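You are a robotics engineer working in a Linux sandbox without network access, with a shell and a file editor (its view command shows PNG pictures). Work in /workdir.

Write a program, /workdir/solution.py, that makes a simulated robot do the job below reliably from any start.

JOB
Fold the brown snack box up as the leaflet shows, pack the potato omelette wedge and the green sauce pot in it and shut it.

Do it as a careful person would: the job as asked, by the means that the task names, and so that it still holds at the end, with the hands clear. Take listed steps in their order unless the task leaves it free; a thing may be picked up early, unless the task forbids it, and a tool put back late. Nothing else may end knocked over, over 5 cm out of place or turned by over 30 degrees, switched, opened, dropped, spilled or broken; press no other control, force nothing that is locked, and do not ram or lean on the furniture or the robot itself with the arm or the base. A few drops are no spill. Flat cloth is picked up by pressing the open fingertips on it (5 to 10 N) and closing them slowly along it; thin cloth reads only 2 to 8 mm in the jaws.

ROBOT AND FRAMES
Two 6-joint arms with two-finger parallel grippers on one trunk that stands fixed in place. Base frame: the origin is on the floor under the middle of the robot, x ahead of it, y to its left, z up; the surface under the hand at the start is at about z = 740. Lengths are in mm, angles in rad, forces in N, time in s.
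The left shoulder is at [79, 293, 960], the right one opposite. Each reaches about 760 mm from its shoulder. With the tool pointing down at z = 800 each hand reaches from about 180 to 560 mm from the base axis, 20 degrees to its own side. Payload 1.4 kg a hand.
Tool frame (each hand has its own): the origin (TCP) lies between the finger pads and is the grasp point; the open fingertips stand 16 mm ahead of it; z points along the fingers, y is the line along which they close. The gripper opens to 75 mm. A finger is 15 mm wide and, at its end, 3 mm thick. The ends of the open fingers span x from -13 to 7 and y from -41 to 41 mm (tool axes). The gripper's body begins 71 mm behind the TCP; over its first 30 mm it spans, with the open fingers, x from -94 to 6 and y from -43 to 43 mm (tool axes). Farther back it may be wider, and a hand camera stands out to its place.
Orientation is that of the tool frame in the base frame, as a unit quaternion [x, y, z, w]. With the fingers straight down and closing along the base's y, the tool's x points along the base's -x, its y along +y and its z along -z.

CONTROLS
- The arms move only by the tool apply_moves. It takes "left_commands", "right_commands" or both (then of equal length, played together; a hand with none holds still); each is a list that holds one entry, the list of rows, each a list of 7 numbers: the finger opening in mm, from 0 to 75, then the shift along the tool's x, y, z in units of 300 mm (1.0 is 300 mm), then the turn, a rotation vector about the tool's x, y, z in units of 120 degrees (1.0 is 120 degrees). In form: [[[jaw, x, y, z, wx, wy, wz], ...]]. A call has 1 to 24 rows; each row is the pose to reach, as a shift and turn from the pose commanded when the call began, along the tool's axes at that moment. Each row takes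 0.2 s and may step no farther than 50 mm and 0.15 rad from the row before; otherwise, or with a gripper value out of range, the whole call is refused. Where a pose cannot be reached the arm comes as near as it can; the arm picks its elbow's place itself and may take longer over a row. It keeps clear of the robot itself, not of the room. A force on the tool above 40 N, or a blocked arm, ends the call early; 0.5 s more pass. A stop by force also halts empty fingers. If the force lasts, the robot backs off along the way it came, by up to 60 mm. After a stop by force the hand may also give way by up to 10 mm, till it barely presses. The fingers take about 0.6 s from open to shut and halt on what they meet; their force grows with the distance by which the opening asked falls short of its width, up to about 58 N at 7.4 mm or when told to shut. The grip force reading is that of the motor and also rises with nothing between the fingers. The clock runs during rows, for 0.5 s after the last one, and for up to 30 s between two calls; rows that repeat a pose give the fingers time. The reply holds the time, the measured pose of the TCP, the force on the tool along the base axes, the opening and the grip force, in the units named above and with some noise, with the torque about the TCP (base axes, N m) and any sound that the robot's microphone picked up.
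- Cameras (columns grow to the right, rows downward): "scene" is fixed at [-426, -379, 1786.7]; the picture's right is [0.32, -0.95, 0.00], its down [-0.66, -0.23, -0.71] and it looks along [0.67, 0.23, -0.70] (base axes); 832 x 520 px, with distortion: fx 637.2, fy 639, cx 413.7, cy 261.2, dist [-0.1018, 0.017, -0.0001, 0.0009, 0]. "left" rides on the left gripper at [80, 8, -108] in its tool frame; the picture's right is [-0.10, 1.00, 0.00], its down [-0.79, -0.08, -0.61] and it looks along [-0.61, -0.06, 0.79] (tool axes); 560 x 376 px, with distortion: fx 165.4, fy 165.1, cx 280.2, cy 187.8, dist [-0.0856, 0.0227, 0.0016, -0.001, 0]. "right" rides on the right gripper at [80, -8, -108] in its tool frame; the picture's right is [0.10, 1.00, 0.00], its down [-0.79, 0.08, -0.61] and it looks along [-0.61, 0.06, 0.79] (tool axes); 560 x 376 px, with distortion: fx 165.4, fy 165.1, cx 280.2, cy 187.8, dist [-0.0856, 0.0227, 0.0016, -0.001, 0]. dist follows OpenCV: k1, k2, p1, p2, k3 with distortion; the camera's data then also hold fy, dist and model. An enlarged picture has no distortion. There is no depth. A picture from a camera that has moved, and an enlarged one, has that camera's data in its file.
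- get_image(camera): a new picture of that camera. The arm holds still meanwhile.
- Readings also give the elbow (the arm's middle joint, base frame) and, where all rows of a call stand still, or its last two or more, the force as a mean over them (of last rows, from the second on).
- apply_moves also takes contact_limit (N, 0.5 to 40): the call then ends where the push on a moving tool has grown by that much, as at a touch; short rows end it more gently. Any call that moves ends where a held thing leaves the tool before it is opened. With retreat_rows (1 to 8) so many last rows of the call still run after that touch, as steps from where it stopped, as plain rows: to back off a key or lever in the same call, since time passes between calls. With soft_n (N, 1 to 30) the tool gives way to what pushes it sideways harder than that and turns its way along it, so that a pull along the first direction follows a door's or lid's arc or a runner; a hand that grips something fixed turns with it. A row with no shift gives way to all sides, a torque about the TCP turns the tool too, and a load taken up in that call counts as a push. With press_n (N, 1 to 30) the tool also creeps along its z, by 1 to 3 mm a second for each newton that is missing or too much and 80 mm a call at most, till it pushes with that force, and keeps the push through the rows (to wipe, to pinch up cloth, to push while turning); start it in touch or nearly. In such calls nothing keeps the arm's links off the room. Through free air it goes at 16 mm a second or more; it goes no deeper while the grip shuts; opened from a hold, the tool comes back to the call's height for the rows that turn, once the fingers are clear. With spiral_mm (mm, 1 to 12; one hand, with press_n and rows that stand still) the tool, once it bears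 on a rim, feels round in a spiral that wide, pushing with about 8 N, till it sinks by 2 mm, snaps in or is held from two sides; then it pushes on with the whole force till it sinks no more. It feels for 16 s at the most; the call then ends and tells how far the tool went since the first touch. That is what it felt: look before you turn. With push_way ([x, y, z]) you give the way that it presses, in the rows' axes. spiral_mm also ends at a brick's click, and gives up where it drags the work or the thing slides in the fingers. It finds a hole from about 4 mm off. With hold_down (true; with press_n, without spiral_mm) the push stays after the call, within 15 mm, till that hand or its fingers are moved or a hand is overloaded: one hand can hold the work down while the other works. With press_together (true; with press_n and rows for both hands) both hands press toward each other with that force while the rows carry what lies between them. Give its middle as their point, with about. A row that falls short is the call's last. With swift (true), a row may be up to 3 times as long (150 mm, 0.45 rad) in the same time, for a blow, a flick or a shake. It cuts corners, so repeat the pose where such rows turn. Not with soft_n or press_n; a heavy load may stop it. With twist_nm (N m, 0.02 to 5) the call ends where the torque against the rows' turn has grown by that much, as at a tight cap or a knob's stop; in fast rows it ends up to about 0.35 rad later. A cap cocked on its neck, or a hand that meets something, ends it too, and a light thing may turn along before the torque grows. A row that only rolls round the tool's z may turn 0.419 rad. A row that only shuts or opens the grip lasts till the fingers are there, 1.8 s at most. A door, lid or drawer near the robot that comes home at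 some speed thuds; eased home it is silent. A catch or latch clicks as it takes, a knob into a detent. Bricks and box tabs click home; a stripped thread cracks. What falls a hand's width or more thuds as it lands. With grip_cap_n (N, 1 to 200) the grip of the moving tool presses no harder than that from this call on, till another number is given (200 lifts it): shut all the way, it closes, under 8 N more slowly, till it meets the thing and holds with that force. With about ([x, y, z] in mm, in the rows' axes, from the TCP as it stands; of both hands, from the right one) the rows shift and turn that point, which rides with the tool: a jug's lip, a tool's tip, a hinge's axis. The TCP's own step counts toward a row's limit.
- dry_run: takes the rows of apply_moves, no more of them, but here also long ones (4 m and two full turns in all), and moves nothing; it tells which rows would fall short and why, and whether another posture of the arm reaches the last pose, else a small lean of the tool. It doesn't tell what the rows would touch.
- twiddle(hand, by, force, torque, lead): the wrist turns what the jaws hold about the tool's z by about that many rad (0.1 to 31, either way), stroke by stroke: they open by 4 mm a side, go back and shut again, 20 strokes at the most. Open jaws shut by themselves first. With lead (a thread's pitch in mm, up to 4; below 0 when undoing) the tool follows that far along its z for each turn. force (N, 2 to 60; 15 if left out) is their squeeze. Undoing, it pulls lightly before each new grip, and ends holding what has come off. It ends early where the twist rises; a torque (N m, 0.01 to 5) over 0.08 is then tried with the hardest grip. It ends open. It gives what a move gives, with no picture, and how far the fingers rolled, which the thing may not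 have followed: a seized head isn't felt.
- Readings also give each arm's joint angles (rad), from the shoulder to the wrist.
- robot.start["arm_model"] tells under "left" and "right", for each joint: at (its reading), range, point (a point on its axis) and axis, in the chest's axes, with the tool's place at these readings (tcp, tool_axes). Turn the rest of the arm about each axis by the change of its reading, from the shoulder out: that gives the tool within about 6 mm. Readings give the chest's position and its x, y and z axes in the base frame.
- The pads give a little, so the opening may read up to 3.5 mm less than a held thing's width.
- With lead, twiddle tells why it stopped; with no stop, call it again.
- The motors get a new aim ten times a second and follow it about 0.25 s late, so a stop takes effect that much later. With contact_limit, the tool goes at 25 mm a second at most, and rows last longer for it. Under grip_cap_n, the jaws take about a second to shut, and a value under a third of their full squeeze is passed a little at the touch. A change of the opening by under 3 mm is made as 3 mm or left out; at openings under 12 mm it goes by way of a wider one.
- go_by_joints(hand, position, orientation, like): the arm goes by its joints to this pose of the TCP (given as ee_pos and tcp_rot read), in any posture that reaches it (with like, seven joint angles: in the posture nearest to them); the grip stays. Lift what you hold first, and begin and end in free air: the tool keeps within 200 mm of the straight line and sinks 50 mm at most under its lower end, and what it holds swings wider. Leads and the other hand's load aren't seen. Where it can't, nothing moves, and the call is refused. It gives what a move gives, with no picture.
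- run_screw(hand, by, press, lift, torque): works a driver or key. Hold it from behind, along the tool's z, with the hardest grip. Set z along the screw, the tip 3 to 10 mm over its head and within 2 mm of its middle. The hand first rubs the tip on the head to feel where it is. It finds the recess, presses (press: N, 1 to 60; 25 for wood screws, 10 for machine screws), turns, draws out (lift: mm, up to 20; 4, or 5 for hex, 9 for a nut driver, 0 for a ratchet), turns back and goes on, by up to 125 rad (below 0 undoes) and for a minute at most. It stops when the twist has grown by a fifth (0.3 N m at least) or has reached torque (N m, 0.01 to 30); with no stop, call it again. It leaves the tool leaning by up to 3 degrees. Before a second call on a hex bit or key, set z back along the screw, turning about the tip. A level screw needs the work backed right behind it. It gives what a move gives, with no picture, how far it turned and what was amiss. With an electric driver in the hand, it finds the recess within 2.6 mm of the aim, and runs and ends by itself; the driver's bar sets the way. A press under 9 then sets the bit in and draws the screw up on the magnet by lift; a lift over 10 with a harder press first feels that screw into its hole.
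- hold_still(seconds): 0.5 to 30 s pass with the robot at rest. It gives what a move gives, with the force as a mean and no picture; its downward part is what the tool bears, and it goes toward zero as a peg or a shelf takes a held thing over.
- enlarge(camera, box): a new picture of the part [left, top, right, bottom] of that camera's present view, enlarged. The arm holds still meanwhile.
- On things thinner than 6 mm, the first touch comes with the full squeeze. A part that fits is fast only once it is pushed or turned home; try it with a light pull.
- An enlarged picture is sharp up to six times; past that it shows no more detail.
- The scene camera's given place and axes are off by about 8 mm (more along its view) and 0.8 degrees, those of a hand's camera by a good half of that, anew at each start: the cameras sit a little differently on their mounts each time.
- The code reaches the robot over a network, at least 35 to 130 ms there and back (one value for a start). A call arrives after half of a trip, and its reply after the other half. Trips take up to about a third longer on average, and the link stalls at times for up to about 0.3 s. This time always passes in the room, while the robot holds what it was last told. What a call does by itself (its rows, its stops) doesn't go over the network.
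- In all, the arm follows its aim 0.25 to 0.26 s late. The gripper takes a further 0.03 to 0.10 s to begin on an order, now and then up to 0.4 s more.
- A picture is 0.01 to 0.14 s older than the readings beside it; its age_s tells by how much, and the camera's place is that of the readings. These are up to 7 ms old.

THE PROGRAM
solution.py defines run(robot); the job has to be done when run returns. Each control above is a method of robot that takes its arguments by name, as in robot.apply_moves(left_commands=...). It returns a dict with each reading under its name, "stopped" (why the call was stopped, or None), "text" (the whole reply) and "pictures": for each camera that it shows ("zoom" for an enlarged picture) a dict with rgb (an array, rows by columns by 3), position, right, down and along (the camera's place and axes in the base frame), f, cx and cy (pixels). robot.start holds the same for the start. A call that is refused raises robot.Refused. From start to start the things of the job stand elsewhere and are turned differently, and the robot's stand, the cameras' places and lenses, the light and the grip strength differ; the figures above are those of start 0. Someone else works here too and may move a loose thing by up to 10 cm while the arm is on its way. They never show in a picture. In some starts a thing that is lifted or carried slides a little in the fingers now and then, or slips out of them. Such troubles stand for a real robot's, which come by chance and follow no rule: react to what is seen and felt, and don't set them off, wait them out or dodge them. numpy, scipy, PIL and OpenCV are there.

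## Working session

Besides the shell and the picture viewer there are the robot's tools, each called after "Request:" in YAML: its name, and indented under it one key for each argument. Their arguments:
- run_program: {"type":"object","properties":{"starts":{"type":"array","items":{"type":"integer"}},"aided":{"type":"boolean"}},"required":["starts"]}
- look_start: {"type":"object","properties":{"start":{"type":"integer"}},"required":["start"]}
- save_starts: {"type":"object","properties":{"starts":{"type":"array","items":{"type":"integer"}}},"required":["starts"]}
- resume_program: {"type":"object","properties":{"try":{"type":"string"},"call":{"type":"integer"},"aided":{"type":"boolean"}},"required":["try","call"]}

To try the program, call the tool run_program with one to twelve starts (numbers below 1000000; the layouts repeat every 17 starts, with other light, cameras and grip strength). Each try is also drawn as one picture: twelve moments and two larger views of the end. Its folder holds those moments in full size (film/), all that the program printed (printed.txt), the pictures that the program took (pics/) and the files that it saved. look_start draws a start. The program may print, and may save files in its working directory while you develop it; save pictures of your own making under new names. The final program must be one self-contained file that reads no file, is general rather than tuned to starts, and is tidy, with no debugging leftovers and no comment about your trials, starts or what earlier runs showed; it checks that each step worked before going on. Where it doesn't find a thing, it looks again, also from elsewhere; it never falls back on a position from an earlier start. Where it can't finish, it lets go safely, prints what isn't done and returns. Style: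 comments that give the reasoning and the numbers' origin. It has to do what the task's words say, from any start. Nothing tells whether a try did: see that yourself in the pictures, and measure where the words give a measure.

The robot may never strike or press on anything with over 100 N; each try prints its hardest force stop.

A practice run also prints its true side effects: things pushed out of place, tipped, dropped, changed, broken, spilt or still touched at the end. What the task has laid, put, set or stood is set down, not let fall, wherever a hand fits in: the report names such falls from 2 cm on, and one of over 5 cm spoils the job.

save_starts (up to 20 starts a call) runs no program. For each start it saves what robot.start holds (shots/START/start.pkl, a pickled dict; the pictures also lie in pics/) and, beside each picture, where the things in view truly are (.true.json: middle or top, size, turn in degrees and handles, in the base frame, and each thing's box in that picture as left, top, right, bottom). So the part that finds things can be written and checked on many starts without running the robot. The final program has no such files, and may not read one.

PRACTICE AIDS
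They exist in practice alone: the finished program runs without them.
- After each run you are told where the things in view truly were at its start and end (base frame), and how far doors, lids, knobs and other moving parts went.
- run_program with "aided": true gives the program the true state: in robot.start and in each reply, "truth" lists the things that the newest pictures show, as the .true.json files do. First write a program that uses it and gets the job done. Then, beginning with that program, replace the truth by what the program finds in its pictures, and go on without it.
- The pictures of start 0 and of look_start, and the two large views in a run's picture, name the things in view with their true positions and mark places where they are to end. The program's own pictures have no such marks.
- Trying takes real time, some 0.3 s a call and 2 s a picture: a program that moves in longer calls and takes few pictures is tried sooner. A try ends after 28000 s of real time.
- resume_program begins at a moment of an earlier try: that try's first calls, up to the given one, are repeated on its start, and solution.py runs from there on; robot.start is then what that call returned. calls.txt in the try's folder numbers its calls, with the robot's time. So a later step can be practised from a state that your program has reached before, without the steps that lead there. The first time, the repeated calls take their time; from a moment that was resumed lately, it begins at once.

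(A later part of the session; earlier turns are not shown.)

Request:
run_program:
  starts: [85,86,87,88,90,91,94,96,97,98]
  aided: true

```text
start 85: the program ran to its end; ended at 1147 s after 468 calls; force stops 0; side effects: none; picture: runs/073_start85/film.png
truly, at the start (base frame, mm): brown snack box middle [408.0, -17.0, 741.0], turned 139.0 degrees; potato omelette wedge middle [696.0, 28.0, 752.0], turned -152.0 degrees; brown snack box inside top [407.0, -18.0, 742.0], turned 139.0 degrees; green sauce pot middle [537.0, 131.0, 754.0], turned 98.0 degrees; brown snack box right ear middle [381.0, 123.0, 741.0], turned to -0.0 degrees (shut 90.0, open 0.0); brown snack box right side wall middle [323.0, 56.0, 741.0], turned to -0.0 degrees (shut 90.0, open 0.0); brown snack box lid middle [288.0, -156.0, 741.0], turned to 0.0 degrees (shut 90.0, open 0.0); brown snack box front wall middle [468.0, 54.0, 741.0], turned to -0.0 degrees (shut 90.0, open 0.0); brown snack box wall top middle [490.0, 79.0, 741.0], turned to -0.0 degrees (shut 90.0, open 0.0); brown snack box inner wall middle [512.0, 104.0, 741.0], turned to -0.0 degrees (shut 90.0, open 0.0); brown snack box back wall middle [347.0, -88.0, 741.0], turned to -0.0 degrees (shut 90.0, open 0.0); brown snack box lid flap middle [233.0, -220.0, 741.0], turned to 0.0 degrees (shut 90.0, open 0.0); brown snack box left ear middle [550.0, -22.0, 741.0], turned to -0.0 degrees (shut 90.0, open 0.0); brown snack box left side wall middle [493.0, -90.0, 741.0], turned to -0.0 degrees (shut 90.0, open 0.0); leaflet middle [520.0, -425.0, 873.0], turned -129.0 degrees
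truly, at the end (base frame, mm): brown snack box middle [374.0, -29.0, 741.0], turned 157.0 degrees; leaflet middle [520.0, -425.0, 873.0], turned -129.0 degrees; brown snack box back wall middle [350.0, -86.0, 772.0], turned to 91.1 degrees (shut 90.0, open 0.0); brown snack box lid middle [373.0, -31.0, 799.0], turned to 92.9 degrees (shut 90.0, open 0.0); brown snack box wall top middle [397.0, 26.0, 803.0], turned to 83.6 degrees (shut 90.0, open 0.0); brown snack box left side wall middle [448.0, -61.0, 772.0], turned to 89.8 degrees (shut 90.0, open 0.0); brown snack box front wall middle [398.0, 28.0, 772.0], turned to 89.6 degrees (shut 90.0, open 0.0); brown snack box inner wall middle [396.0, 24.0, 773.0], turned to 95.7 degrees (shut 90.0, open 0.0); brown snack box right side wall middle [299.0, 2.0, 772.0], turned to 90.4 degrees (shut 90.0, open 0.0)
truly, parts that move: brown snack box right ear turns from 90 (shut) to 0 (open) degrees: -0 at the start, -27.5 to 160.4 on the way, 89.6 at the end; brown snack box right side wall turns from 90 (shut) to 0 (open) degrees: -0 at the start, -0 to 153.1 on the way, 90.4 at the end; brown snack box lid turns from 90 (shut) to 0 (open) degrees: 0 at the start, -28 to 93 on the way, 92.9 at the end; brown snack box front wall turns from 90 (shut) to 0 (open) degrees: -0 at the start, -0.1 to 90.5 on the way, 89.6 at the end; brown snack box wall top turns from 90 (shut) to 0 (open) degrees: -0 at the start, -0 to 90 on the way, 83.6 at the end; brown snack box inner wall turns from 90 (shut) to 0 (open) degrees: -0 at the start, -0.2 to 141.2 on the way, 95.7 at the end; brown snack box back wall turns from 90 (shut) to 0 (open) degrees: -0 at the start, -0.5 to 91.4 on the way, 91.1 at the end; brown snack box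 lid flap turns from 90 (shut) to 0 (open) degrees: 0 at the start, 0 to 172 on the way, 102.8 at the end
Done.
t1147 n468 prepare,Lwall+,Fwall+,Linner,Lwall-,Lwall-,Fwall-,ear+,ear-,F_front,Lflap,Lflap,Lflap,Fflap,raise_lid,packpot,packwedge,packwedge,lower_lid,tuck_flap,press_lid,None,None

start 86: the program ran to its end; ended at 1120 s after 475 calls; force stops 0; side effects: none; picture: runs/073_start86/film.png
truly, at the start (base frame, mm): brown snack box middle [312.0, -105.0, 741.0], turned 111.0 degrees; potato omelette wedge middle [568.0, 39.0, 752.0], turned 44.0 degrees; brown snack box inside top [311.0, -106.0, 742.0], turned 111.0 degrees; green sauce pot middle [449.0, 63.0, 752.0], turned -67.0 degrees; brown snack box left side wall middle [353.0, -210.0, 741.0], turned to -0.0 degrees (shut 90.0, open 0.0); brown snack box back wall middle [226.0, -139.0, 741.0], turned to -0.0 degrees (shut 90.0, open 0.0); brown snack box front wall middle [399.0, -71.0, 741.0], turned to -0.0 degrees (shut 90.0, open 0.0); brown snack box left ear middle [436.0, -177.0, 741.0], turned to -0.0 degrees (shut 90.0, open 0.0); brown snack box right side wall middle [272.0, -1.0, 741.0], turned to -0.0 degrees (shut 90.0, open 0.0); brown snack box wall top middle [430.0, -59.0, 741.0], turned to -0.0 degrees (shut 90.0, open 0.0); brown snack box lid middle [142.0, -171.0, 741.0], turned to -0.0 degrees (shut 90.0, open 0.0); brown snack box right ear middle [355.0, 31.0, 741.0], turned to -0.0 degrees (shut 90.0, open 0.0); brown snack box inner wall middle [461.0, -48.0, 741.0], turned to -0.0 degrees (shut 90.0, open 0.0); leaflet middle [477.0, -430.0, 873.0], turned -138.0 degrees
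truly, at the end (base frame, mm): brown snack box middle [401.0, 7.0, 741.0], turned 156.0 degrees; brown snack box inside top [400.0, 6.0, 742.0], turned 156.0 degrees; leaflet middle [477.0, -430.0, 873.0], turned -138.0 degrees; brown snack box right ear middle [378.0, 83.0, 772.0], turned to 89.6 degrees (shut 90.0, open 0.0); brown snack box wall top middle [425.0, 62.0, 803.0], turned to 86.1 degrees (shut 90.0, open 0.0); brown snack box back wall middle [376.0, -49.0, 772.0], turned to 91.2 degrees (shut 90.0, open 0.0); brown snack box right side wall middle [327.0, 40.0, 772.0], turned to 90.1 degrees (shut 90.0, open 0.0); brown snack box front wall middle [426.0, 64.0, 772.0], turned to 89.6 degrees (shut 90.0, open 0.0); brown snack box inner wall middle [424.0, 60.0, 773.0], turned to 93.3 degrees (shut 90.0, open 0.0); brown snack box lid flap middle [420.0, 51.0, 769.0], turned to 103.5 degrees (shut 90.0, open 0.0); brown snack box lid middle [400.0, 5.0, 799.0], turned to 93.0 degrees (shut 90.0, open 0.0); brown snack box left side wall middle [475.0, -25.0, 772.0], turned to 89.9 degrees (shut 90.0, open 0.0)
truly, parts that move: brown snack box left side wall turns from 90 (shut) to 0 (open) degrees: -0 at the start, -0 to 157.6 on the way, 89.9 at the end; brown snack box back wall turns from 90 (shut) to 0 (open) degrees: -0 at the start, -0.4 to 91.4 on the way, 91.2 at the end; brown snack box front wall turns from 90 (shut) to 0 (open) degrees: -0 at the start, -0.1 to 90.4 on the way, 89.6 at the end; brown snack box left ear turns from 90 (shut) to 0 (open) degrees: -0 at the start, -46 to 155 on the way, 89.6 at the end; brown snack box right side wall turns from 90 (shut) to 0 (open) degrees: -0 at the start, -0 to 152.9 on the way, 90.1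 at the end; brown snack box wall top turns from 90 (shut) to 0 (open) degrees: -0 at the start, -0 to 90.1 on the way, 86.1 at the end; brown snack box lid turns from 90 (shut) to 0 (open) degrees: -0 at the start, -28.6 to 93 on the way, 93 at the end; brown snack box right ear turns from 90 (shut) to 0 (open) degrees: -0 at the start, -27.5 to 159.5 on the way, 89.6 at the end
Done.
t1120 n475 prepare,Lwall+,Lwall+,Fwall+,Linner,Lwall-,Lwall-,Fwall-,ear+,ear-,F_front,Lflap,Lflap,Fflap,raise_lid,packpot,packwedge,lower_lid,tuck_flap,press_lid,None,None

start 87: the program ran to its end; ended at 1557 s after 645 calls; force stops 0; side effects: sb tortilla broken; picture: runs/073_start87/film.png
truly, at the start (base frame, mm): brown snack box middle [471.0, -155.0, 741.0], turned -172.0 degrees; potato omelette wedge middle [572.0, 141.0, 752.0], turned 125.0 degrees; brown snack box inside top [471.0, -156.0, 742.0], turned -172.0 degrees; green sauce pot middle [442.0, 67.0, 752.0], turned 43.0 degrees; brown snack box right side wall middle [360.0, -170.0, 741.0], turned to -0.0 degrees (shut 90.0, open 0.0); brown snack box right ear middle [348.0, -82.0, 741.0], turned to -0.0 degrees (shut 90.0, open 0.0); brown snack box back wall middle [484.0, -247.0, 741.0], turned to -0.0 degrees (shut 90.0, open 0.0); brown snack box front wall middle [458.0, -62.0, 741.0], turned to -0.0 degrees (shut 90.0, open 0.0); brown snack box wall top middle [454.0, -29.0, 741.0], turned to -0.0 degrees (shut 90.0, open 0.0); brown snack box lid middle [496.0, -336.0, 741.0], turned to -0.0 degrees (shut 90.0, open 0.0); brown snack box inner wall middle [449.0, 3.0, 741.0], turned to -0.0 degrees (shut 90.0, open 0.0); brown snack box left side wall middle [582.0,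 -139.0, 741.0], turned to -0.0 degrees (shut 90.0, open 0.0); brown snack box left ear middle [569.0, -51.0, 741.0], turned to -0.0 degrees (shut 90.0, open 0.0); raw quail middle [471.0, 728.0, 771.0], turned -87.0 degrees; brown snack box lid flap middle [507.0, -420.0, 741.0], turned to 0.0 degrees (shut 90.0, open 0.0); wooden spit handle middle [580.0, 720.0, 753.0], turned -90.0 degrees
truly, at the end (base frame, mm): brown snack box back wall middle [457.0, -158.0, 772.0], turned to 91.3 degrees (shut 90.0, open 0.0); brown snack box lid middle [495.0, -113.0, 799.0], turned to 92.9 degrees (shut 90.0, open 0.0); brown snack box right side wall middle [434.0, -60.0, 772.0], turned to 90.2 degrees (shut 90.0, open 0.0); brown snack box left side wall middle [559.0, -162.0, 772.0], turned to 90.1 degrees (shut 90.0, open 0.0); brown snack box wall top middle [535.0, -65.0, 803.0], turned to 92.3 degrees (shut 90.0, open 0.0); brown snack box inner wall middle [533.0, -67.0, 772.0], turned to 87.0 degrees (shut 90.0, open 0.0); brown snack box front wall middle [536.0, -63.0, 772.0], turned to 89.6 degrees (shut 90.0, open 0.0)
truly, parts that move: brown snack box right side wall turns from 90 (shut) to 0 (open) degrees: -0 at the start, -0 to 152.4 on the way, 90.2 at the end; brown snack box right ear turns from 90 (shut) to 0 (open) degrees: -0 at the start, -27.2 to 163.8 on the way, 89.6 at the end; brown snack box back wall turns from 90 (shut) to 0 (open) degrees: -0 at the start, -0.5 to 91.5 on the way, 91.3 at the end; brown snack box front wall turns from 90 (shut) to 0 (open) degrees: -0 at the start, -0 to 90.5 on the way, 89.6 at the end; brown snack box wall top turns from 90 (shut) to 0 (open) degrees: -0 at the start, -0 to 95.4 on the way, 92.3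 at the end; brown snack box lid turns from 90 (shut) to 0 (open) degrees: -0 at the start, -29.4 to 92.9 on the way, 92.9 at the end; brown snack box inner wall turns from 90 (shut) to 0 (open) degrees: -0 at the start, -0.3 to 140.8 on the way, 87 at the end; brown snack box left side wall turns from 90 (shut) to 0 (open) degrees: -0 at the start, -0 to 153.5 on the way, 90.1 at the end
pack pot: the pot is not where it was
pack pot: the pot is not where it was
Done.
t1557 n645 prepare,Lwall-,Lwall-,Fwall-,Linner,Lwall+,Lwall+,Lwall+,Fwall+,ear+,ear-,F_front,Lflap,Lflap,Fflap,Fflap,raise_lid,packpot,!,packpot,packpot,!,packpot,packwedge,packwedge,packwedge,lower_lid,tuck_flap,press_lid,press_lid,None,None

start 88: the program ran to its end; ended at 1066 s after 435 calls; force stops 0; side effects: none; picture: runs/073_start88/film.png
truly, at the start (base frame, mm): brown snack box middle [331.0, -57.0, 741.0], turned 120.0 degrees; potato omelette wedge middle [563.0, -10.0, 752.0], turned 91.0 degrees; brown snack box inside top [330.0, -58.0, 742.0], turned 120.0 degrees; green sauce pot middle [393.0, 93.0, 754.0], turned 102.0 degrees; brown snack box right ear middle [353.0, 84.0, 741.0], turned to -0.0 degrees (shut 90.0, open 0.0); brown snack box right side wall middle [276.0, 40.0, 741.0], turned to -0.0 degrees (shut 90.0, open 0.0); brown snack box wall top middle [441.0, 5.0, 741.0], turned to 0.0 degrees (shut 90.0, open 0.0); brown snack box inner wall middle [470.0, 22.0, 741.0], turned to 0.0 degrees (shut 90.0, open 0.0); brown snack box front wall middle [412.0, -11.0, 741.0], turned to -0.0 degrees (shut 90.0, open 0.0); brown snack box back wall middle [250.0, -103.0, 741.0], turned to -0.0 degrees (shut 90.0, open 0.0); brown snack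 box left side wall middle [386.0, -155.0, 741.0], turned to -0.0 degrees (shut 90.0, open 0.0); brown snack box lid middle [172.0, -147.0, 741.0], turned to 0.0 degrees (shut 90.0, open 0.0); brown snack box left ear middle [464.0, -110.0, 741.0], turned to -0.0 degrees (shut 90.0, open 0.0); leaflet middle [473.0, -460.0, 873.0], turned -135.0 degrees
truly, at the end (base frame, mm): brown snack box middle [358.0, -23.0, 741.0], turned 155.0 degrees; leaflet middle [473.0, -460.0, 873.0], turned -135.0 degrees; brown snack box back wall middle [333.0, -79.0, 772.0], turned to 91.1 degrees (shut 90.0, open 0.0); brown snack box lid middle [357.0, -25.0, 799.0], turned to 92.9 degrees (shut 90.0, open 0.0); brown snack box wall top middle [383.0, 32.0, 803.0], turned to 86.9 degrees (shut 90.0, open 0.0); brown snack box left side wall middle [432.0, -57.0, 772.0], turned to 89.6 degrees (shut 90.0, open 0.0); brown snack box front wall middle [384.0, 34.0, 772.0], turned to 89.6 degrees (shut 90.0, open 0.0); brown snack box inner wall middle [382.0, 29.0, 773.0], turned to 92.4 degrees (shut 90.0, open 0.0); brown snack box right side wall middle [284.0, 11.0, 772.0], turned to 89.6 degrees (shut 90.0, open 0.0)
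truly, parts that move: brown snack box right ear turns from 90 (shut) to 0 (open) degrees: -0 at the start, -27.5 to 162.4 on the way, 89.6 at the end; brown snack box right side wall turns from 90 (shut) to 0 (open) degrees: -0 at the start, -0 to 153.3 on the way, 89.6 at the end; brown snack box wall top turns from 90 (shut) to 0 (open) degrees: 0 at the start, 0 to 90.8 on the way, 86.9 at the end; brown snack box inner wall turns from 90 (shut) to 0 (open) degrees: 0 at the start, -0.3 to 139.7 on the way, 92.4 at the end; brown snack box front wall turns from 90 (shut) to 0 (open) degrees: -0 at the start, -0.1 to 90.5 on the way, 89.6 at the end; brown snack box back wall turns from 90 (shut) to 0 (open) degrees: -0 at the start, -0.4 to 91.4 on the way, 91.1 at the end; brown snack box left side wall turns from 90 (shut) to 0 (open) degrees: -0 at the start, -0 to 157.9 on the way, 89.6 at the end; brown snack box lid turns from 90 (shut) to 0 (open) degrees: 0 at the start, -29 to 92.9 on the way, 92.9 at the end
Done.
t1066 n435 prepare,Lwall+,Lwall+,Fwall+,Linner,Lwall-,Fwall-,ear+,ear-,F_front,Lflap,Fflap,raise_lid,packpot,packwedge,lower_lid,tuck_flap,press_lid,None,None

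start 90: the program ran to its end; ended at 904 s after 383 calls; force stops 0; side effects: none; picture: runs/073_start90/film.png
truly, at the start (base frame, mm): brown snack box middle [435.0, -148.0, 741.0], turned 105.0 degrees; potato omelette wedge middle [709.0, -65.0, 752.0], turned -150.0 degrees; brown snack box inside top [433.0, -149.0, 742.0], turned 105.0 degrees; green sauce pot middle [635.0, 186.0, 752.0], turned 120.0 degrees; brown snack box back wall middle [344.0, -172.0, 741.0], turned to -0.0 degrees (shut 90.0, open 0.0); brown snack box lid middle [258.0, -195.0, 741.0], turned to -0.0 degrees (shut 90.0, open 0.0); brown snack box left side wall middle [463.0, -257.0, 741.0], turned to -0.0 degrees (shut 90.0, open 0.0); brown snack box right side wall middle [406.0, -40.0, 741.0], turned to -0.0 degrees (shut 90.0, open 0.0); brown snack box front wall middle [525.0, -124.0, 741.0], turned to -0.0 degrees (shut 90.0, open 0.0); brown snack box lid flap middle [176.0, -217.0, 741.0], turned to 0.0 degrees (shut 90.0, open 0.0); brown snack box left ear middle [549.0, -233.0, 741.0], turned to -0.0 degrees (shut 90.0, open 0.0); brown snack box right ear middle [492.0, -17.0, 741.0], turned to -0.0 degrees (shut 90.0, open 0.0); brown snack box wall top middle [557.0, -116.0, 741.0], turned to -0.0 degrees (shut 90.0, open 0.0); brown snack box inner wall middle [589.0, -107.0, 741.0], turned to -0.0 degrees (shut 90.0, open 0.0); leaflet middle [614.0, -383.0, 873.0], turned -147.0 degrees
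truly, at the end (base frame, mm): brown snack box middle [390.0, -58.0, 741.0], turned 156.0 degrees; brown snack box back wall middle [365.0, -114.0, 772.0], turned to 90.7 degrees (shut 90.0, open 0.0); brown snack box lid middle [389.0, -60.0, 800.0], turned to 92.1 degrees (shut 90.0, open 0.0); brown snack box left side wall middle [464.0, -91.0, 772.0], turned to 89.8 degrees (shut 90.0, open 0.0); leaflet middle [614.0, -383.0, 873.0], turned -147.0 degrees; brown snack box right side wall middle [316.0, -24.0, 772.0], turned to 89.8 degrees (shut 90.0, open 0.0); brown snack box right ear middle [368.0, 18.0, 772.0], turned to 89.6 degrees (shut 90.0, open 0.0); brown snack box wall top middle [415.0, -3.0, 803.0], turned to 89.6 degrees (shut 90.0, open 0.0); brown snack box inner wall middle [414.0, -5.0, 772.0], turned to 89.7 degrees (shut 90.0, open 0.0); brown snack box front wall middle [416.0, -1.0, 772.0], turned to 89.6 degrees (shut 90.0, open 0.0)
truly, parts that move: brown snack box back wall turns from 90 (shut) to 0 (open) degrees: -0 at the start, -0.5 to 91.5 on the way, 90.7 at the end; brown snack box lid turns from 90 (shut) to 0 (open) degrees: -0 at the start, -28.4 to 92.1 on the way, 92.1 at the end; brown snack box left side wall turns from 90 (shut) to 0 (open) degrees: -0 at the start, -0 to 156.7 on the way, 89.8 at the end; brown snack box right side wall turns from 90 (shut) to 0 (open) degrees: -0 at the start, -0 to 151 on the way, 89.8 at the end; brown snack box front wall turns from 90 (shut) to 0 (open) degrees: -0 at the start, -0.1 to 90.5 on the way, 89.6 at the end; brown snack box lid flap turns from 90 (shut) to 0 (open) degrees: 0 at the start, 0 to 172 on the way, 102.7 at the end; brown snack box left ear turns from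 90 (shut) to 0 (open) degrees: -0 at the start, -42.1 to 156.6 on the way, 89.6 at the end; brown snack box right ear turns from 90 (shut) to 0 (open) degrees: -0 at the start, -23.2 to 165.4 on the way, 89.6 at the end
Done.
t904 n383 prepare,Lwall-,Fwall-,Linner,Lwall+,Fwall+,ear+,ear-,F_front,Lflap,Fflap,raise_lid,packpot,packwedge,lower_lid,tuck_flap,press_lid,None,None

start 91: the program ran to its end; ended at 1115 s after 459 calls; force stops 0; side effects: none; picture: runs/073_start91/film.png
truly, at the start (base frame, mm): brown snack box middle [437.0, -133.0, 741.0], turned 168.0 degrees; potato omelette wedge middle [724.0, 82.0, 752.0], turned -63.0 degrees; brown snack box inside top [437.0, -134.0, 742.0], turned 168.0 degrees; green sauce pot middle [688.0, -61.0, 752.0], turned -23.0 degrees; brown snack box back wall middle [418.0, -224.0, 741.0], turned to -0.0 degrees (shut 90.0, open 0.0); brown snack box lid middle [400.0, -311.0, 741.0], turned to -0.0 degrees (shut 90.0, open 0.0); brown snack box right side wall middle [327.0, -110.0, 741.0], turned to -0.0 degrees (shut 90.0, open 0.0); brown snack box lid flap middle [383.0, -395.0, 741.0], turned to 0.0 degrees (shut 90.0, open 0.0); brown snack box right ear middle [346.0, -23.0, 741.0], turned to -0.0 degrees (shut 90.0, open 0.0); brown snack box front wall middle [456.0, -41.0, 741.0], turned to -0.0 degrees (shut 90.0, open 0.0); brown snack box left side wall middle [547.0, -155.0, 741.0], turned to -0.0 degrees (shut 90.0, open 0.0); brown snack box wall top middle [463.0, -9.0, 741.0], turned to -0.0 degrees (shut 90.0, open 0.0); brown snack box left ear middle [565.0, -68.0, 741.0], turned to -0.0 degrees (shut 90.0, open 0.0); brown snack box inner wall middle [470.0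, 24.0, 741.0], turned to -0.0 degrees (shut 90.0, open 0.0); leaflet middle [693.0, -408.0, 873.0], turned -129.0 degrees
truly, at the end (base frame, mm): brown snack box middle [405.0, -91.0, 741.0], turned 160.0 degrees; potato omelette wedge middle [381.0, -84.0, 754.0], turned -154.0 degrees; brown snack box back wall middle [383.0, -148.0, 772.0], turned to 91.1 degrees (shut 90.0, open 0.0); brown snack box lid middle [404.0, -93.0, 803.0], turned to 88.4 degrees (shut 90.0, open 0.0); brown snack box right side wall middle [329.0, -63.0, 772.0], turned to 90.2 degrees (shut 90.0, open 0.0); brown snack box left side wall middle [481.0, -119.0, 772.0], turned to 89.7 degrees (shut 90.0, open 0.0); brown snack box wall top middle [426.0, -34.0, 803.0], turned to 84.6 degrees (shut 90.0, open 0.0); brown snack box lid flap middle [422.0, -44.0, 778.0], turned to 103.5 degrees (shut 90.0, open 0.0); brown snack box inner wall middle [425.0, -37.0, 773.0], turned to 94.7 degrees (shut 90.0, open 0.0); brown snack box front wall middle [426.0, -32.0, 772.0], turned to 89.6 degrees (shut 90.0, open 0.0)
truly, parts that move: brown snack box back wall turns from 90 (shut) to 0 (open) degrees: -0 at the start, -0.4 to 91.5 on the way, 91.1 at the end; brown snack box lid turns from 90 (shut) to 0 (open) degrees: -0 at the start, -28.4 to 88.4 on the way, 88.4 at the end; brown snack box right side wall turns from 90 (shut) to 0 (open) degrees: -0 at the start, -0 to 152.2 on the way, 90.2 at the end; brown snack box lid flap turns from 90 (shut) to 0 (open) degrees: 0 at the start, 0 to 172 on the way, 103.5 at the end; brown snack box right ear turns from 90 (shut) to 0 (open) degrees: -0 at the start, -26.4 to 162.1 on the way, 89.6 at the end; brown snack box front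 wall turns from 90 (shut) to 0 (open) degrees: -0 at the start, -0.1 to 90.5 on the way, 89.6 at the end; brown snack box left side wall turns from 90 (shut) to 0 (open) degrees: -0 at the start, -0 to 154.8 on the way, 89.7 at the end; brown snack box wall top turns from 90 (shut) to 0 (open) degrees: -0 at the start, -0.5 to 88.4 on the way, 84.6 at the end
pack wedge: the wedge had to be drawn nearer first
Done.
t1115 n459 prepare,Lwall-,Lwall-,Fwall-,Linner,Lwall+,Lwall+,Fwall+,ear+,ear-,F_front,Lflap,Lflap,Fflap,raise_lid,packpot,packwedge,!,packwedge,lower_lid,tuck_flap,press_lid,None,None

start 94: the program ran to its end; ended at 1250 s after 520 calls; force stops 0; side effects: none; picture: runs/073_start94/film.png
truly, at the start (base frame, mm): brown snack box middle [354.0, -129.0, 741.0], turned 170.0 degrees; potato omelette wedge middle [604.0, 15.0, 752.0], turned -131.0 degrees; brown snack box inside top [354.0, -130.0, 742.0], turned 170.0 degrees; green sauce pot middle [493.0, 136.0, 752.0], turned -4.0 degrees; brown snack box back wall middle [339.0, -221.0, 741.0], turned to -0.0 degrees (shut 90.0, open 0.0); brown snack box right side wall middle [244.0, -110.0, 741.0], turned to -0.0 degrees (shut 90.0, open 0.0); brown snack box lid middle [324.0, -309.0, 741.0], turned to -0.0 degrees (shut 90.0, open 0.0); brown snack box right ear middle [259.0, -23.0, 741.0], turned to -0.0 degrees (shut 90.0, open 0.0); brown snack box front wall middle [370.0, -37.0, 741.0], turned to -0.0 degrees (shut 90.0, open 0.0); brown snack box left side wall middle [465.0, -148.0, 741.0], turned to -0.0 degrees (shut 90.0, open 0.0); brown snack box wall top middle [376.0, -4.0, 741.0], turned to -0.0 degrees (shut 90.0, open 0.0); brown snack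 box inner wall middle [381.0, 28.0, 741.0], turned to -0.0 degrees (shut 90.0, open 0.0); brown snack box lid flap middle [310.0, -393.0, 741.0], turned to 0.0 degrees (shut 90.0, open 0.0); brown snack box left ear middle [479.0, -60.0, 741.0], turned to -0.0 degrees (shut 90.0, open 0.0); leaflet middle [588.0, -264.0, 873.0], turned -125.0 degrees
truly, at the end (base frame, mm): brown snack box middle [390.0, -50.0, 741.0], turned 154.0 degrees; brown snack box back wall middle [363.0, -106.0, 772.0], turned to 91.1 degrees (shut 90.0, open 0.0); leaflet middle [588.0, -264.0, 873.0], turned -125.0 degrees; brown snack box lid middle [389.0, -53.0, 801.0], turned to 90.6 degrees (shut 90.0, open 0.0); brown snack box left side wall middle [463.0, -86.0, 772.0], turned to 89.7 degrees (shut 90.0, open 0.0); brown snack box right side wall middle [317.0, -15.0, 772.0], turned to 89.7 degrees (shut 90.0, open 0.0); brown snack box wall top middle [416.0, 4.0, 803.0], turned to 85.7 degrees (shut 90.0, open 0.0); brown snack box lid flap middle [411.0, -6.0, 774.0], turned to 103.2 degrees (shut 90.0, open 0.0); brown snack box front wall middle [417.0, 6.0, 772.0], turned to 89.5 degrees (shut 90.0, open 0.0); brown snack box inner wall middle [415.0, 1.0, 773.0], turned to 93.7 degrees (shut 90.0, open 0.0)
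truly, parts that move: brown snack box back wall turns from 90 (shut) to 0 (open) degrees: -0 at the start, -0.4 to 91.5 on the way, 91.1 at the end; brown snack box right side wall turns from 90 (shut) to 0 (open) degrees: -0 at the start, -0 to 153.2 on the way, 89.7 at the end; brown snack box lid turns from 90 (shut) to 0 (open) degrees: -0 at the start, -28.6 to 90.6 on the way, 90.6 at the end; brown snack box right ear turns from 90 (shut) to 0 (open) degrees: -0 at the start, -27.5 to 161.7 on the way, 89.6 at the end; brown snack box front wall turns from 90 (shut) to 0 (open) degrees: -0 at the start, -0.1 to 90.4 on the way, 89.5 at the end; brown snack box left side wall turns from 90 (shut) to 0 (open) degrees: -0 at the start, -0 to 155 on the way, 89.7 at the end; brown snack box wall top turns from 90 (shut) to 0 (open) degrees: -0 at the start, -0.3 to 91 on the way, 85.7 at the end; brown snack box inner wall turns from 90 (shut) to 0 (open) degrees: -0 at the start, -0 to 140.5 on the way, 93.7 at the end
pack wedge: the wedge had to be drawn nearer first
Done.
t1250 n520 prepare,Lwall+,Lwall+,Fwall+,Linner,Lwall-,Lwall-,Lwall-,Fwall-,ear+,ear-,F_front,Lflap,Fflap,Lflap,Fflap,raise_lid,packpot,packwedge,!,packwedge,lower_lid,tuck_flap,press_lid,None,None

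start 96: the program ran to its end; ended at 1165 s after 471 calls; force stops 0; side effects: none; picture: runs/073_start96/film.png
truly, at the start (base frame, mm): brown snack box middle [351.0, -175.0, 741.0], turned 151.0 degrees; potato omelette wedge middle [581.0, -121.0, 752.0], turned 85.0 degrees; brown snack box inside top [350.0, -176.0, 742.0], turned 151.0 degrees; green sauce pot middle [357.0, 27.0, 754.0], turned -16.0 degrees; brown snack box right ear middle [297.0, -43.0, 741.0], turned to -0.0 degrees (shut 90.0, open 0.0); brown snack box right side wall middle [253.0, -120.0, 741.0], turned to 0.0 degrees (shut 90.0, open 0.0); brown snack box wall top middle [413.0, -65.0, 741.0], turned to -0.0 degrees (shut 90.0, open 0.0); brown snack box inner wall middle [429.0, -36.0, 741.0], turned to -0.0 degrees (shut 90.0, open 0.0); brown snack box front wall middle [397.0, -94.0, 741.0], turned to -0.0 degrees (shut 90.0, open 0.0); brown snack box back wall middle [305.0, -257.0, 741.0], turned to 0.0 degrees (shut 90.0, open 0.0); brown snack box lid middle [261.0, -335.0, 741.0], turned to 0.0 degrees (shut 90.0, open 0.0); leaflet middle [431.0, -473.0, 873.0], turned -146.0 degrees; brown snack box left side wall middle [448.0, -231.0, 741.0], turned to -0.0 degrees (shut 90.0, open 0.0); brown snack box lid flap middle [219.0, -409.0, 741.0], turned to 0.0 degrees (shut 90.0, open 0.0); brown snack box left ear middle [492.0, -153.0, 741.0], turned to -0.0 degrees (shut 90.0, open 0.0)
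truly, at the end (base frame, mm): brown snack box middle [410.0, -52.0, 741.0], turned 155.0 degrees; leaflet middle [431.0, -473.0, 873.0], turned -146.0 degrees; brown snack box back wall middle [384.0, -107.0, 772.0], turned to 91.3 degrees (shut 90.0, open 0.0); brown snack box lid middle [409.0, -54.0, 799.0], turned to 93.0 degrees (shut 90.0, open 0.0); brown snack box left side wall middle [484.0, -87.0, 772.0], turned to 89.7 degrees (shut 90.0, open 0.0); brown snack box right side wall middle [337.0, -17.0, 772.0], turned to 89.6 degrees (shut 90.0, open 0.0); brown snack box wall top middle [436.0, 2.0, 803.0], turned to 89.3 degrees (shut 90.0, open 0.0); brown snack box inner wall middle [435.0, 0.0, 772.0], turned to 90.0 degrees (shut 90.0, open 0.0); brown snack box front wall middle [437.0, 4.0, 772.0], turned to 89.6 degrees (shut 90.0, open 0.0)
truly, parts that move: brown snack box right ear turns from 90 (shut) to 0 (open) degrees: -0 at the start, -28.1 to 160.2 on the way, 89.6 at the end; brown snack box right side wall turns from 90 (shut) to 0 (open) degrees: 0 at the start, 0 to 153.6 on the way, 89.6 at the end; brown snack box wall top turns from 90 (shut) to 0 (open) degrees: -0 at the start, -0.3 to 92.1 on the way, 89.3 at the end; brown snack box inner wall turns from 90 (shut) to 0 (open) degrees: -0 at the start, -0 to 140.3 on the way, 90 at the end; brown snack box front wall turns from 90 (shut) to 0 (open) degrees: -0 at the start, -0.1 to 90.5 on the way, 89.6 at the end; brown snack box back wall turns from 90 (shut) to 0 (open) degrees: 0 at the start, -0.8 to 91.5 on the way, 91.3 at the end; brown snack box lid turns from 90 (shut) to 0 (open) degrees: 0 at the start, -29.8 to 93 on the way, 93 at the end; brown snack box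 left side wall turns from 90 (shut) to 0 (open) degrees: -0 at the start, -0 to 155.5 on the way, 89.7 at the end
pack wedge: the wedge is not where it was
Done.
t1165 n471 prepare,Lwall+,Lwall+,Fwall+,Linner,Lwall-,Fwall-,ear+,ear-,F_front,Lflap,Lflap,Fflap,Fflap,raise_lid,packpot,packwedge,!,packwedge,lower_lid,tuck_flap,press_lid,None,None

start 97: the program ran to its end; ended at 1108 s after 456 calls; force stops 0; side effects: none; picture: runs/073_start97/film.png
truly, at the start (base frame, mm): brown snack box middle [257.0, -149.0, 741.0], turned 101.0 degrees; potato omelette wedge middle [612.0, 33.0, 752.0], turned 178.0 degrees; brown snack box inside top [256.0, -150.0, 742.0], turned 101.0 degrees; green sauce pot middle [342.0, 97.0, 752.0], turned -95.0 degrees; brown snack box left side wall middle [279.0, -259.0, 741.0], turned to -0.0 degrees (shut 90.0, open 0.0); brown snack box left ear middle [366.0, -242.0, 741.0], turned to -0.0 degrees (shut 90.0, open 0.0); brown snack box front wall middle [349.0, -132.0, 741.0], turned to -0.0 degrees (shut 90.0, open 0.0); brown snack box wall top middle [382.0, -125.0, 741.0], turned to -0.0 degrees (shut 90.0, open 0.0); leaflet middle [510.0, -362.0, 873.0], turned -118.0 degrees; brown snack box inner wall middle [414.0, -119.0, 741.0], turned to -0.0 degrees (shut 90.0, open 0.0); brown snack box back wall middle [166.0, -167.0, 741.0], turned to -0.0 degrees (shut 90.0, open 0.0); brown snack box right side wall middle [236.0, -39.0, 741.0], turned to -0.0 degrees (shut 90.0, open 0.0); brown snack box right ear middle [324.0, -23.0, 741.0], turned to -0.0 degrees (shut 90.0, open 0.0); brown snack box lid middle [78.0, -184.0, 741.0], turned to -0.0 degrees (shut 90.0, open 0.0)
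truly, at the end (base frame, mm): brown snack box middle [315.0, 8.0, 741.0], turned 159.0 degrees; potato omelette wedge middle [285.0, 7.0, 754.0], turned 84.0 degrees; leaflet middle [510.0, -362.0, 873.0], turned -118.0 degrees; brown snack box wall top middle [337.0, 64.0, 803.0], turned to 87.1 degrees (shut 90.0, open 0.0); brown snack box front wall middle [338.0, 66.0, 772.0], turned to 89.5 degrees (shut 90.0, open 0.0); brown snack box inner wall middle [336.0, 62.0, 773.0], turned to 92.2 degrees (shut 90.0, open 0.0); brown snack box back wall middle [293.0, -49.0, 772.0], turned to 91.1 degrees (shut 90.0, open 0.0); brown snack box lid middle [315.0, 6.0, 802.0], turned to 90.3 degrees (shut 90.0, open 0.0); brown snack box right side wall middle [240.0, 38.0, 772.0], turned to 89.4 degrees (shut 90.0, open 0.0); brown snack box left side wall middle [391.0, -21.0, 772.0], turned to 89.7 degrees (shut 90.0, open 0.0)
truly, parts that move: brown snack box left side wall turns from 90 (shut) to 0 (open) degrees: -0 at the start, -0 to 155.5 on the way, 89.7 at the end; brown snack box left ear turns from 90 (shut) to 0 (open) degrees: -0 at the start, -36.4 to 155.9 on the way, 89.6 at the end; brown snack box front wall turns from 90 (shut) to 0 (open) degrees: -0 at the start, -0.2 to 90.5 on the way, 89.5 at the end; brown snack box wall top turns from 90 (shut) to 0 (open) degrees: -0 at the start, -0.1 to 91.2 on the way, 87.1 at the end; brown snack box inner wall turns from 90 (shut) to 0 (open) degrees: -0 at the start, -0 to 140.5 on the way, 92.2 at the end; brown snack box back wall turns from 90 (shut) to 0 (open) degrees: -0 at the start, -0.7 to 91.5 on the way, 91.1 at the end; brown snack box right side wall turns from 90 (shut) to 0 (open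) degrees: -0 at the start, -0 to 149.2 on the way, 89.4 at the end; brown snack box right ear turns from 90 (shut) to 0 (open) degrees: -0 at the start, -18.1 to 160.2 on the way, 89.6 at the end
Done.
t1108 n456 prepare,Lwall-,Fwall-,Linner,Lwall+,Fwall+,ear+,ear-,F_front,Lflap,Fflap,Lflap,Fflap,raise_lid,packpot,packwedge,lower_lid,tuck_flap,press_lid,press_lid,None,None

start 98: the program ran to its end; ended at 1096 s after 467 calls; force stops 0; side effects: sb tortilla broken; picture: runs/073_start98/film.png
truly, at the start (base frame, mm): brown snack box middle [340.0, -86.0, 741.0], turned 136.0 degrees; potato omelette wedge middle [528.0, 88.0, 752.0], turned 19.0 degrees; brown snack box inside top [339.0, -87.0, 742.0], turned 136.0 degrees; green sauce pot middle [706.0, 96.0, 752.0], turned 118.0 degrees; brown snack box right ear middle [322.0, 55.0, 741.0], turned to -0.0 degrees (shut 90.0, open 0.0); brown snack box inner wall middle [451.0, 28.0, 741.0], turned to -0.0 degrees (shut 90.0, open 0.0); brown snack box wall top middle [428.0, 4.0, 741.0], turned to -0.0 degrees (shut 90.0, open 0.0); brown snack box back wall middle [274.0, -153.0, 741.0], turned to -0.0 degrees (shut 90.0, open 0.0); brown snack box front wall middle [405.0, -20.0, 741.0], turned to -0.0 degrees (shut 90.0, open 0.0); brown snack box right side wall middle [259.0, -8.0, 741.0], turned to -0.0 degrees (shut 90.0, open 0.0); brown snack box lid middle [212.0, -217.0, 741.0], turned to -0.0 degrees (shut 90.0, open 0.0); brown snack box left side wall middle [420.0, -165.0, 741.0], turned to -0.0 degrees (shut 90.0, open 0.0); brown snack box lid flap middle [152.0, -278.0, 741.0], turned to 0.0 degrees (shut 90.0, open 0.0); brown snack box left ear middle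 [482.0, -101.0, 741.0], turned to -0.0 degrees (shut 90.0, open 0.0)
truly, at the end (base frame, mm): brown snack box middle [408.0, -13.0, 741.0], turned 158.0 degrees; brown snack box inside top [407.0, -14.0, 742.0], turned 158.0 degrees; green sauce pot middle [371.0, -7.0, 754.0], turned 5.0 degrees; leaflet middle [439.0, -477.0, 873.0], turned -156.0 degrees; brown snack box back wall middle [384.0, -70.0, 772.0], turned to 91.1 degrees (shut 90.0, open 0.0); brown snack box right ear middle [383.0, 62.0, 772.0], turned to 89.6 degrees (shut 90.0, open 0.0); brown snack box wall top middle [430.0, 42.0, 803.0], turned to 87.2 degrees (shut 90.0, open 0.0); brown snack box lid middle [407.0, -15.0, 801.0], turned to 91.0 degrees (shut 90.0, open 0.0); brown snack box right side wall middle [333.0, 18.0, 772.0], turned to 90.2 degrees (shut 90.0, open 0.0); brown snack box front wall middle [431.0, 44.0, 772.0], turned to 89.6 degrees (shut 90.0, open 0.0); brown snack box inner wall middle [429.0, 40.0, 773.0], turned to 92.1 degrees (shut 90.0, open 0.0); brown snack box lid flap middle [426.0, 32.0, 773.0], turned to 102.8 degrees (shut 90.0, open 0.0); brown snack box left side wall middle [483.0, -44.0, 772.0], turned to 89.8 degrees (shut 90.0, open 0.0)
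truly, parts that move: brown snack box right ear turns from 90 (shut) to 0 (open) degrees: -0 at the start, -28 to 161.9 on the way, 89.6 at the end; brown snack box inner wall turns from 90 (shut) to 0 (open) degrees: -0 at the start, -0.2 to 140.3 on the way, 92.1 at the end; brown snack box wall top turns from 90 (shut) to 0 (open) degrees: -0 at the start, -0 to 90.2 on the way, 87.2 at the end; brown snack box back wall turns from 90 (shut) to 0 (open) degrees: -0 at the start, -0.4 to 91.5 on the way, 91.1 at the end; brown snack box front wall turns from 90 (shut) to 0 (open) degrees: -0 at the start, -0.2 to 90.4 on the way, 89.6 at the end; brown snack box right side wall turns from 90 (shut) to 0 (open) degrees: -0 at the start, -0 to 153.6 on the way, 90.2 at the end; brown snack box lid turns from 90 (shut) to 0 (open) degrees: -0 at the start, -29.1 to 91 on the way, 91 at the end; brown snack box left side wall turns from 90 (shut) to 0 (open) degrees: -0 at the start, -0 to 160.7 on the way, 89.8 at the end
Done.
t1096 n467 prepare,Lwall+,Lwall+,Fwall+,Linner,Lwall-,Fwall-,ear+,ear-,F_front,Lflap,Fflap,raise_lid,packpot,packwedge,lower_lid,tuck_flap,press_lid,press_lid,None,None
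```

```bash
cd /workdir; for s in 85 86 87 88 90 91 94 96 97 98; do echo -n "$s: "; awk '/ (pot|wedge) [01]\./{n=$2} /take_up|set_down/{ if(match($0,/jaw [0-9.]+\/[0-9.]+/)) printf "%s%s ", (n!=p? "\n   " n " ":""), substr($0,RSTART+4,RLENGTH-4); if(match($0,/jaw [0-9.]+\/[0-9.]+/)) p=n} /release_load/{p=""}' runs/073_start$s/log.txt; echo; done
```

```text
85: 
   pot 51.1/9.1 51.1/9.0 51.1/9.0 51.1/8.9 51.1/9.0 
   pot 51.6/7.9 51.6/8.1 51.6/7.7 51.6/8.6 51.6/8.1 
   wedge 46.3/2.3 44.9/5.7 44.9/5.2 44.9/5.2 44.9/5.7 44.9/5.5 
   wedge 46.1/1.3 44.4/5.4 44.4/4.9 44.4/4.5 44.4/4.8 44.4/4.9 
86: 
   pot 51.6/4.9 51.6/4.5 51.6/4.3 51.6/4.3 51.6/4.3 
   wedge 45.6/1.2 44.4/5.8 44.4/5.7 44.4/5.6 44.4/5.1 44.4/5.3 
   pot 51.6/9.2 51.6/9.4 51.6/9.2 51.6/8.8 51.6/8.9 
   wedge 46.0/1.2 44.4/6.0 44.4/5.8 44.4/5.0 44.4/5.5 44.4/5.3 
87: 
   pot 51.9/5.2 51.9/4.9 51.9/4.9 51.9/5.0 51.9/5.4 
   wedge 45.7/1.6 46.8/0.4 44.4/5.7 44.4/5.0 44.4/5.9 44.4/4.6 44.4/5.0 
   pot 52.2/6.6 52.2/6.5 52.2/6.2 52.2/6.2 52.2/5.9 
   wedge 45.7/1.9 44.5/4.5 44.5/4.3 44.5/4.5 44.5/4.5 44.5/4.3 
   wedge 45.9/1.8 46.1/1.3 44.4/5.1 44.4/5.2 44.4/5.3 44.4/4.6 44.4/4.9 
   wedge 46.8/1.1 46.1/2.4 41.7/4.6 41.7/4.4 41.7/5.0 41.7/5.0 41.7/4.5 
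88: 
   pot 50.7/7.4 50.7/7.7 50.7/7.6 50.7/7.3 50.7/7.8 
   wedge 46.5/1.0 46.0/1.5 44.5/5.4 44.5/5.2 44.5/5.4 44.5/5.7 44.5/5.6 
   pot 51.7/8.0 51.7/7.5 51.7/8.3 51.7/7.4 51.7/7.1 
   wedge 46.2/1.5 44.6/5.0 44.6/5.2 44.6/6.1 44.6/5.4 44.6/4.9 
90: 
   pot 52.5/5.0 52.5/4.9 52.5/5.1 52.5/4.6 52.5/4.5 
   wedge 46.0/1.1 44.5/4.6 44.5/4.8 44.5/5.0 44.5/4.6 44.5/5.0 
91: 
   pot 51.4/7.8 51.4/7.3 51.4/7.3 51.4/6.4 51.4/7.2 
   wedge 45.1/5.4 45.1/5.2 45.1/5.7 45.1/5.3 45.1/4.9 
94: 
   pot 51.3/6.1 51.3/7.0 51.3/6.8 51.3/6.9 51.3/6.9 
   pot 51.6/8.6 51.3/8.0 51.3/7.8 51.3/8.3 51.6/8.3 
   wedge 46.1/1.1 44.4/5.0 44.4/5.0 44.4/5.0 44.4/4.6 44.4/5.3 
96: 
   pot 51.0/9.2 51.0/8.9 51.0/8.6 50.8/8.0 50.8/7.7 
   pot 51.0/8.3 51.0/7.9 51.0/7.6 51.0/8.0 51.0/8.0 
   wedge 44.4/4.4 44.4/4.4 44.4/4.6 44.4/4.6 44.4/4.5 
97: 
   pot 51.1/9.4 51.1/9.2 51.1/9.6 51.1/9.2 51.1/9.2 
   pot 51.1/9.3 51.1/9.2 51.1/9.0 51.1/9.1 51.1/8.9 
   wedge 46.4/1.3 44.6/5.1 44.6/5.0 44.6/6.0 44.6/4.7 44.6/5.6 
98: 
   wedge 46.1/1.5 44.3/0.4 42.1/3.2 42.1/3.2 42.1/3.1 42.1/3.3 42.1/3.3 
   pot 51.1/8.4 51.1/9.1 51.1/8.1 51.0/8.5 51.0/8.0 
   wedge 43.9/2.0 43.4/3.2 43.4/3.4 43.4/3.7 43.4/2.8 43.4/3.7 
```

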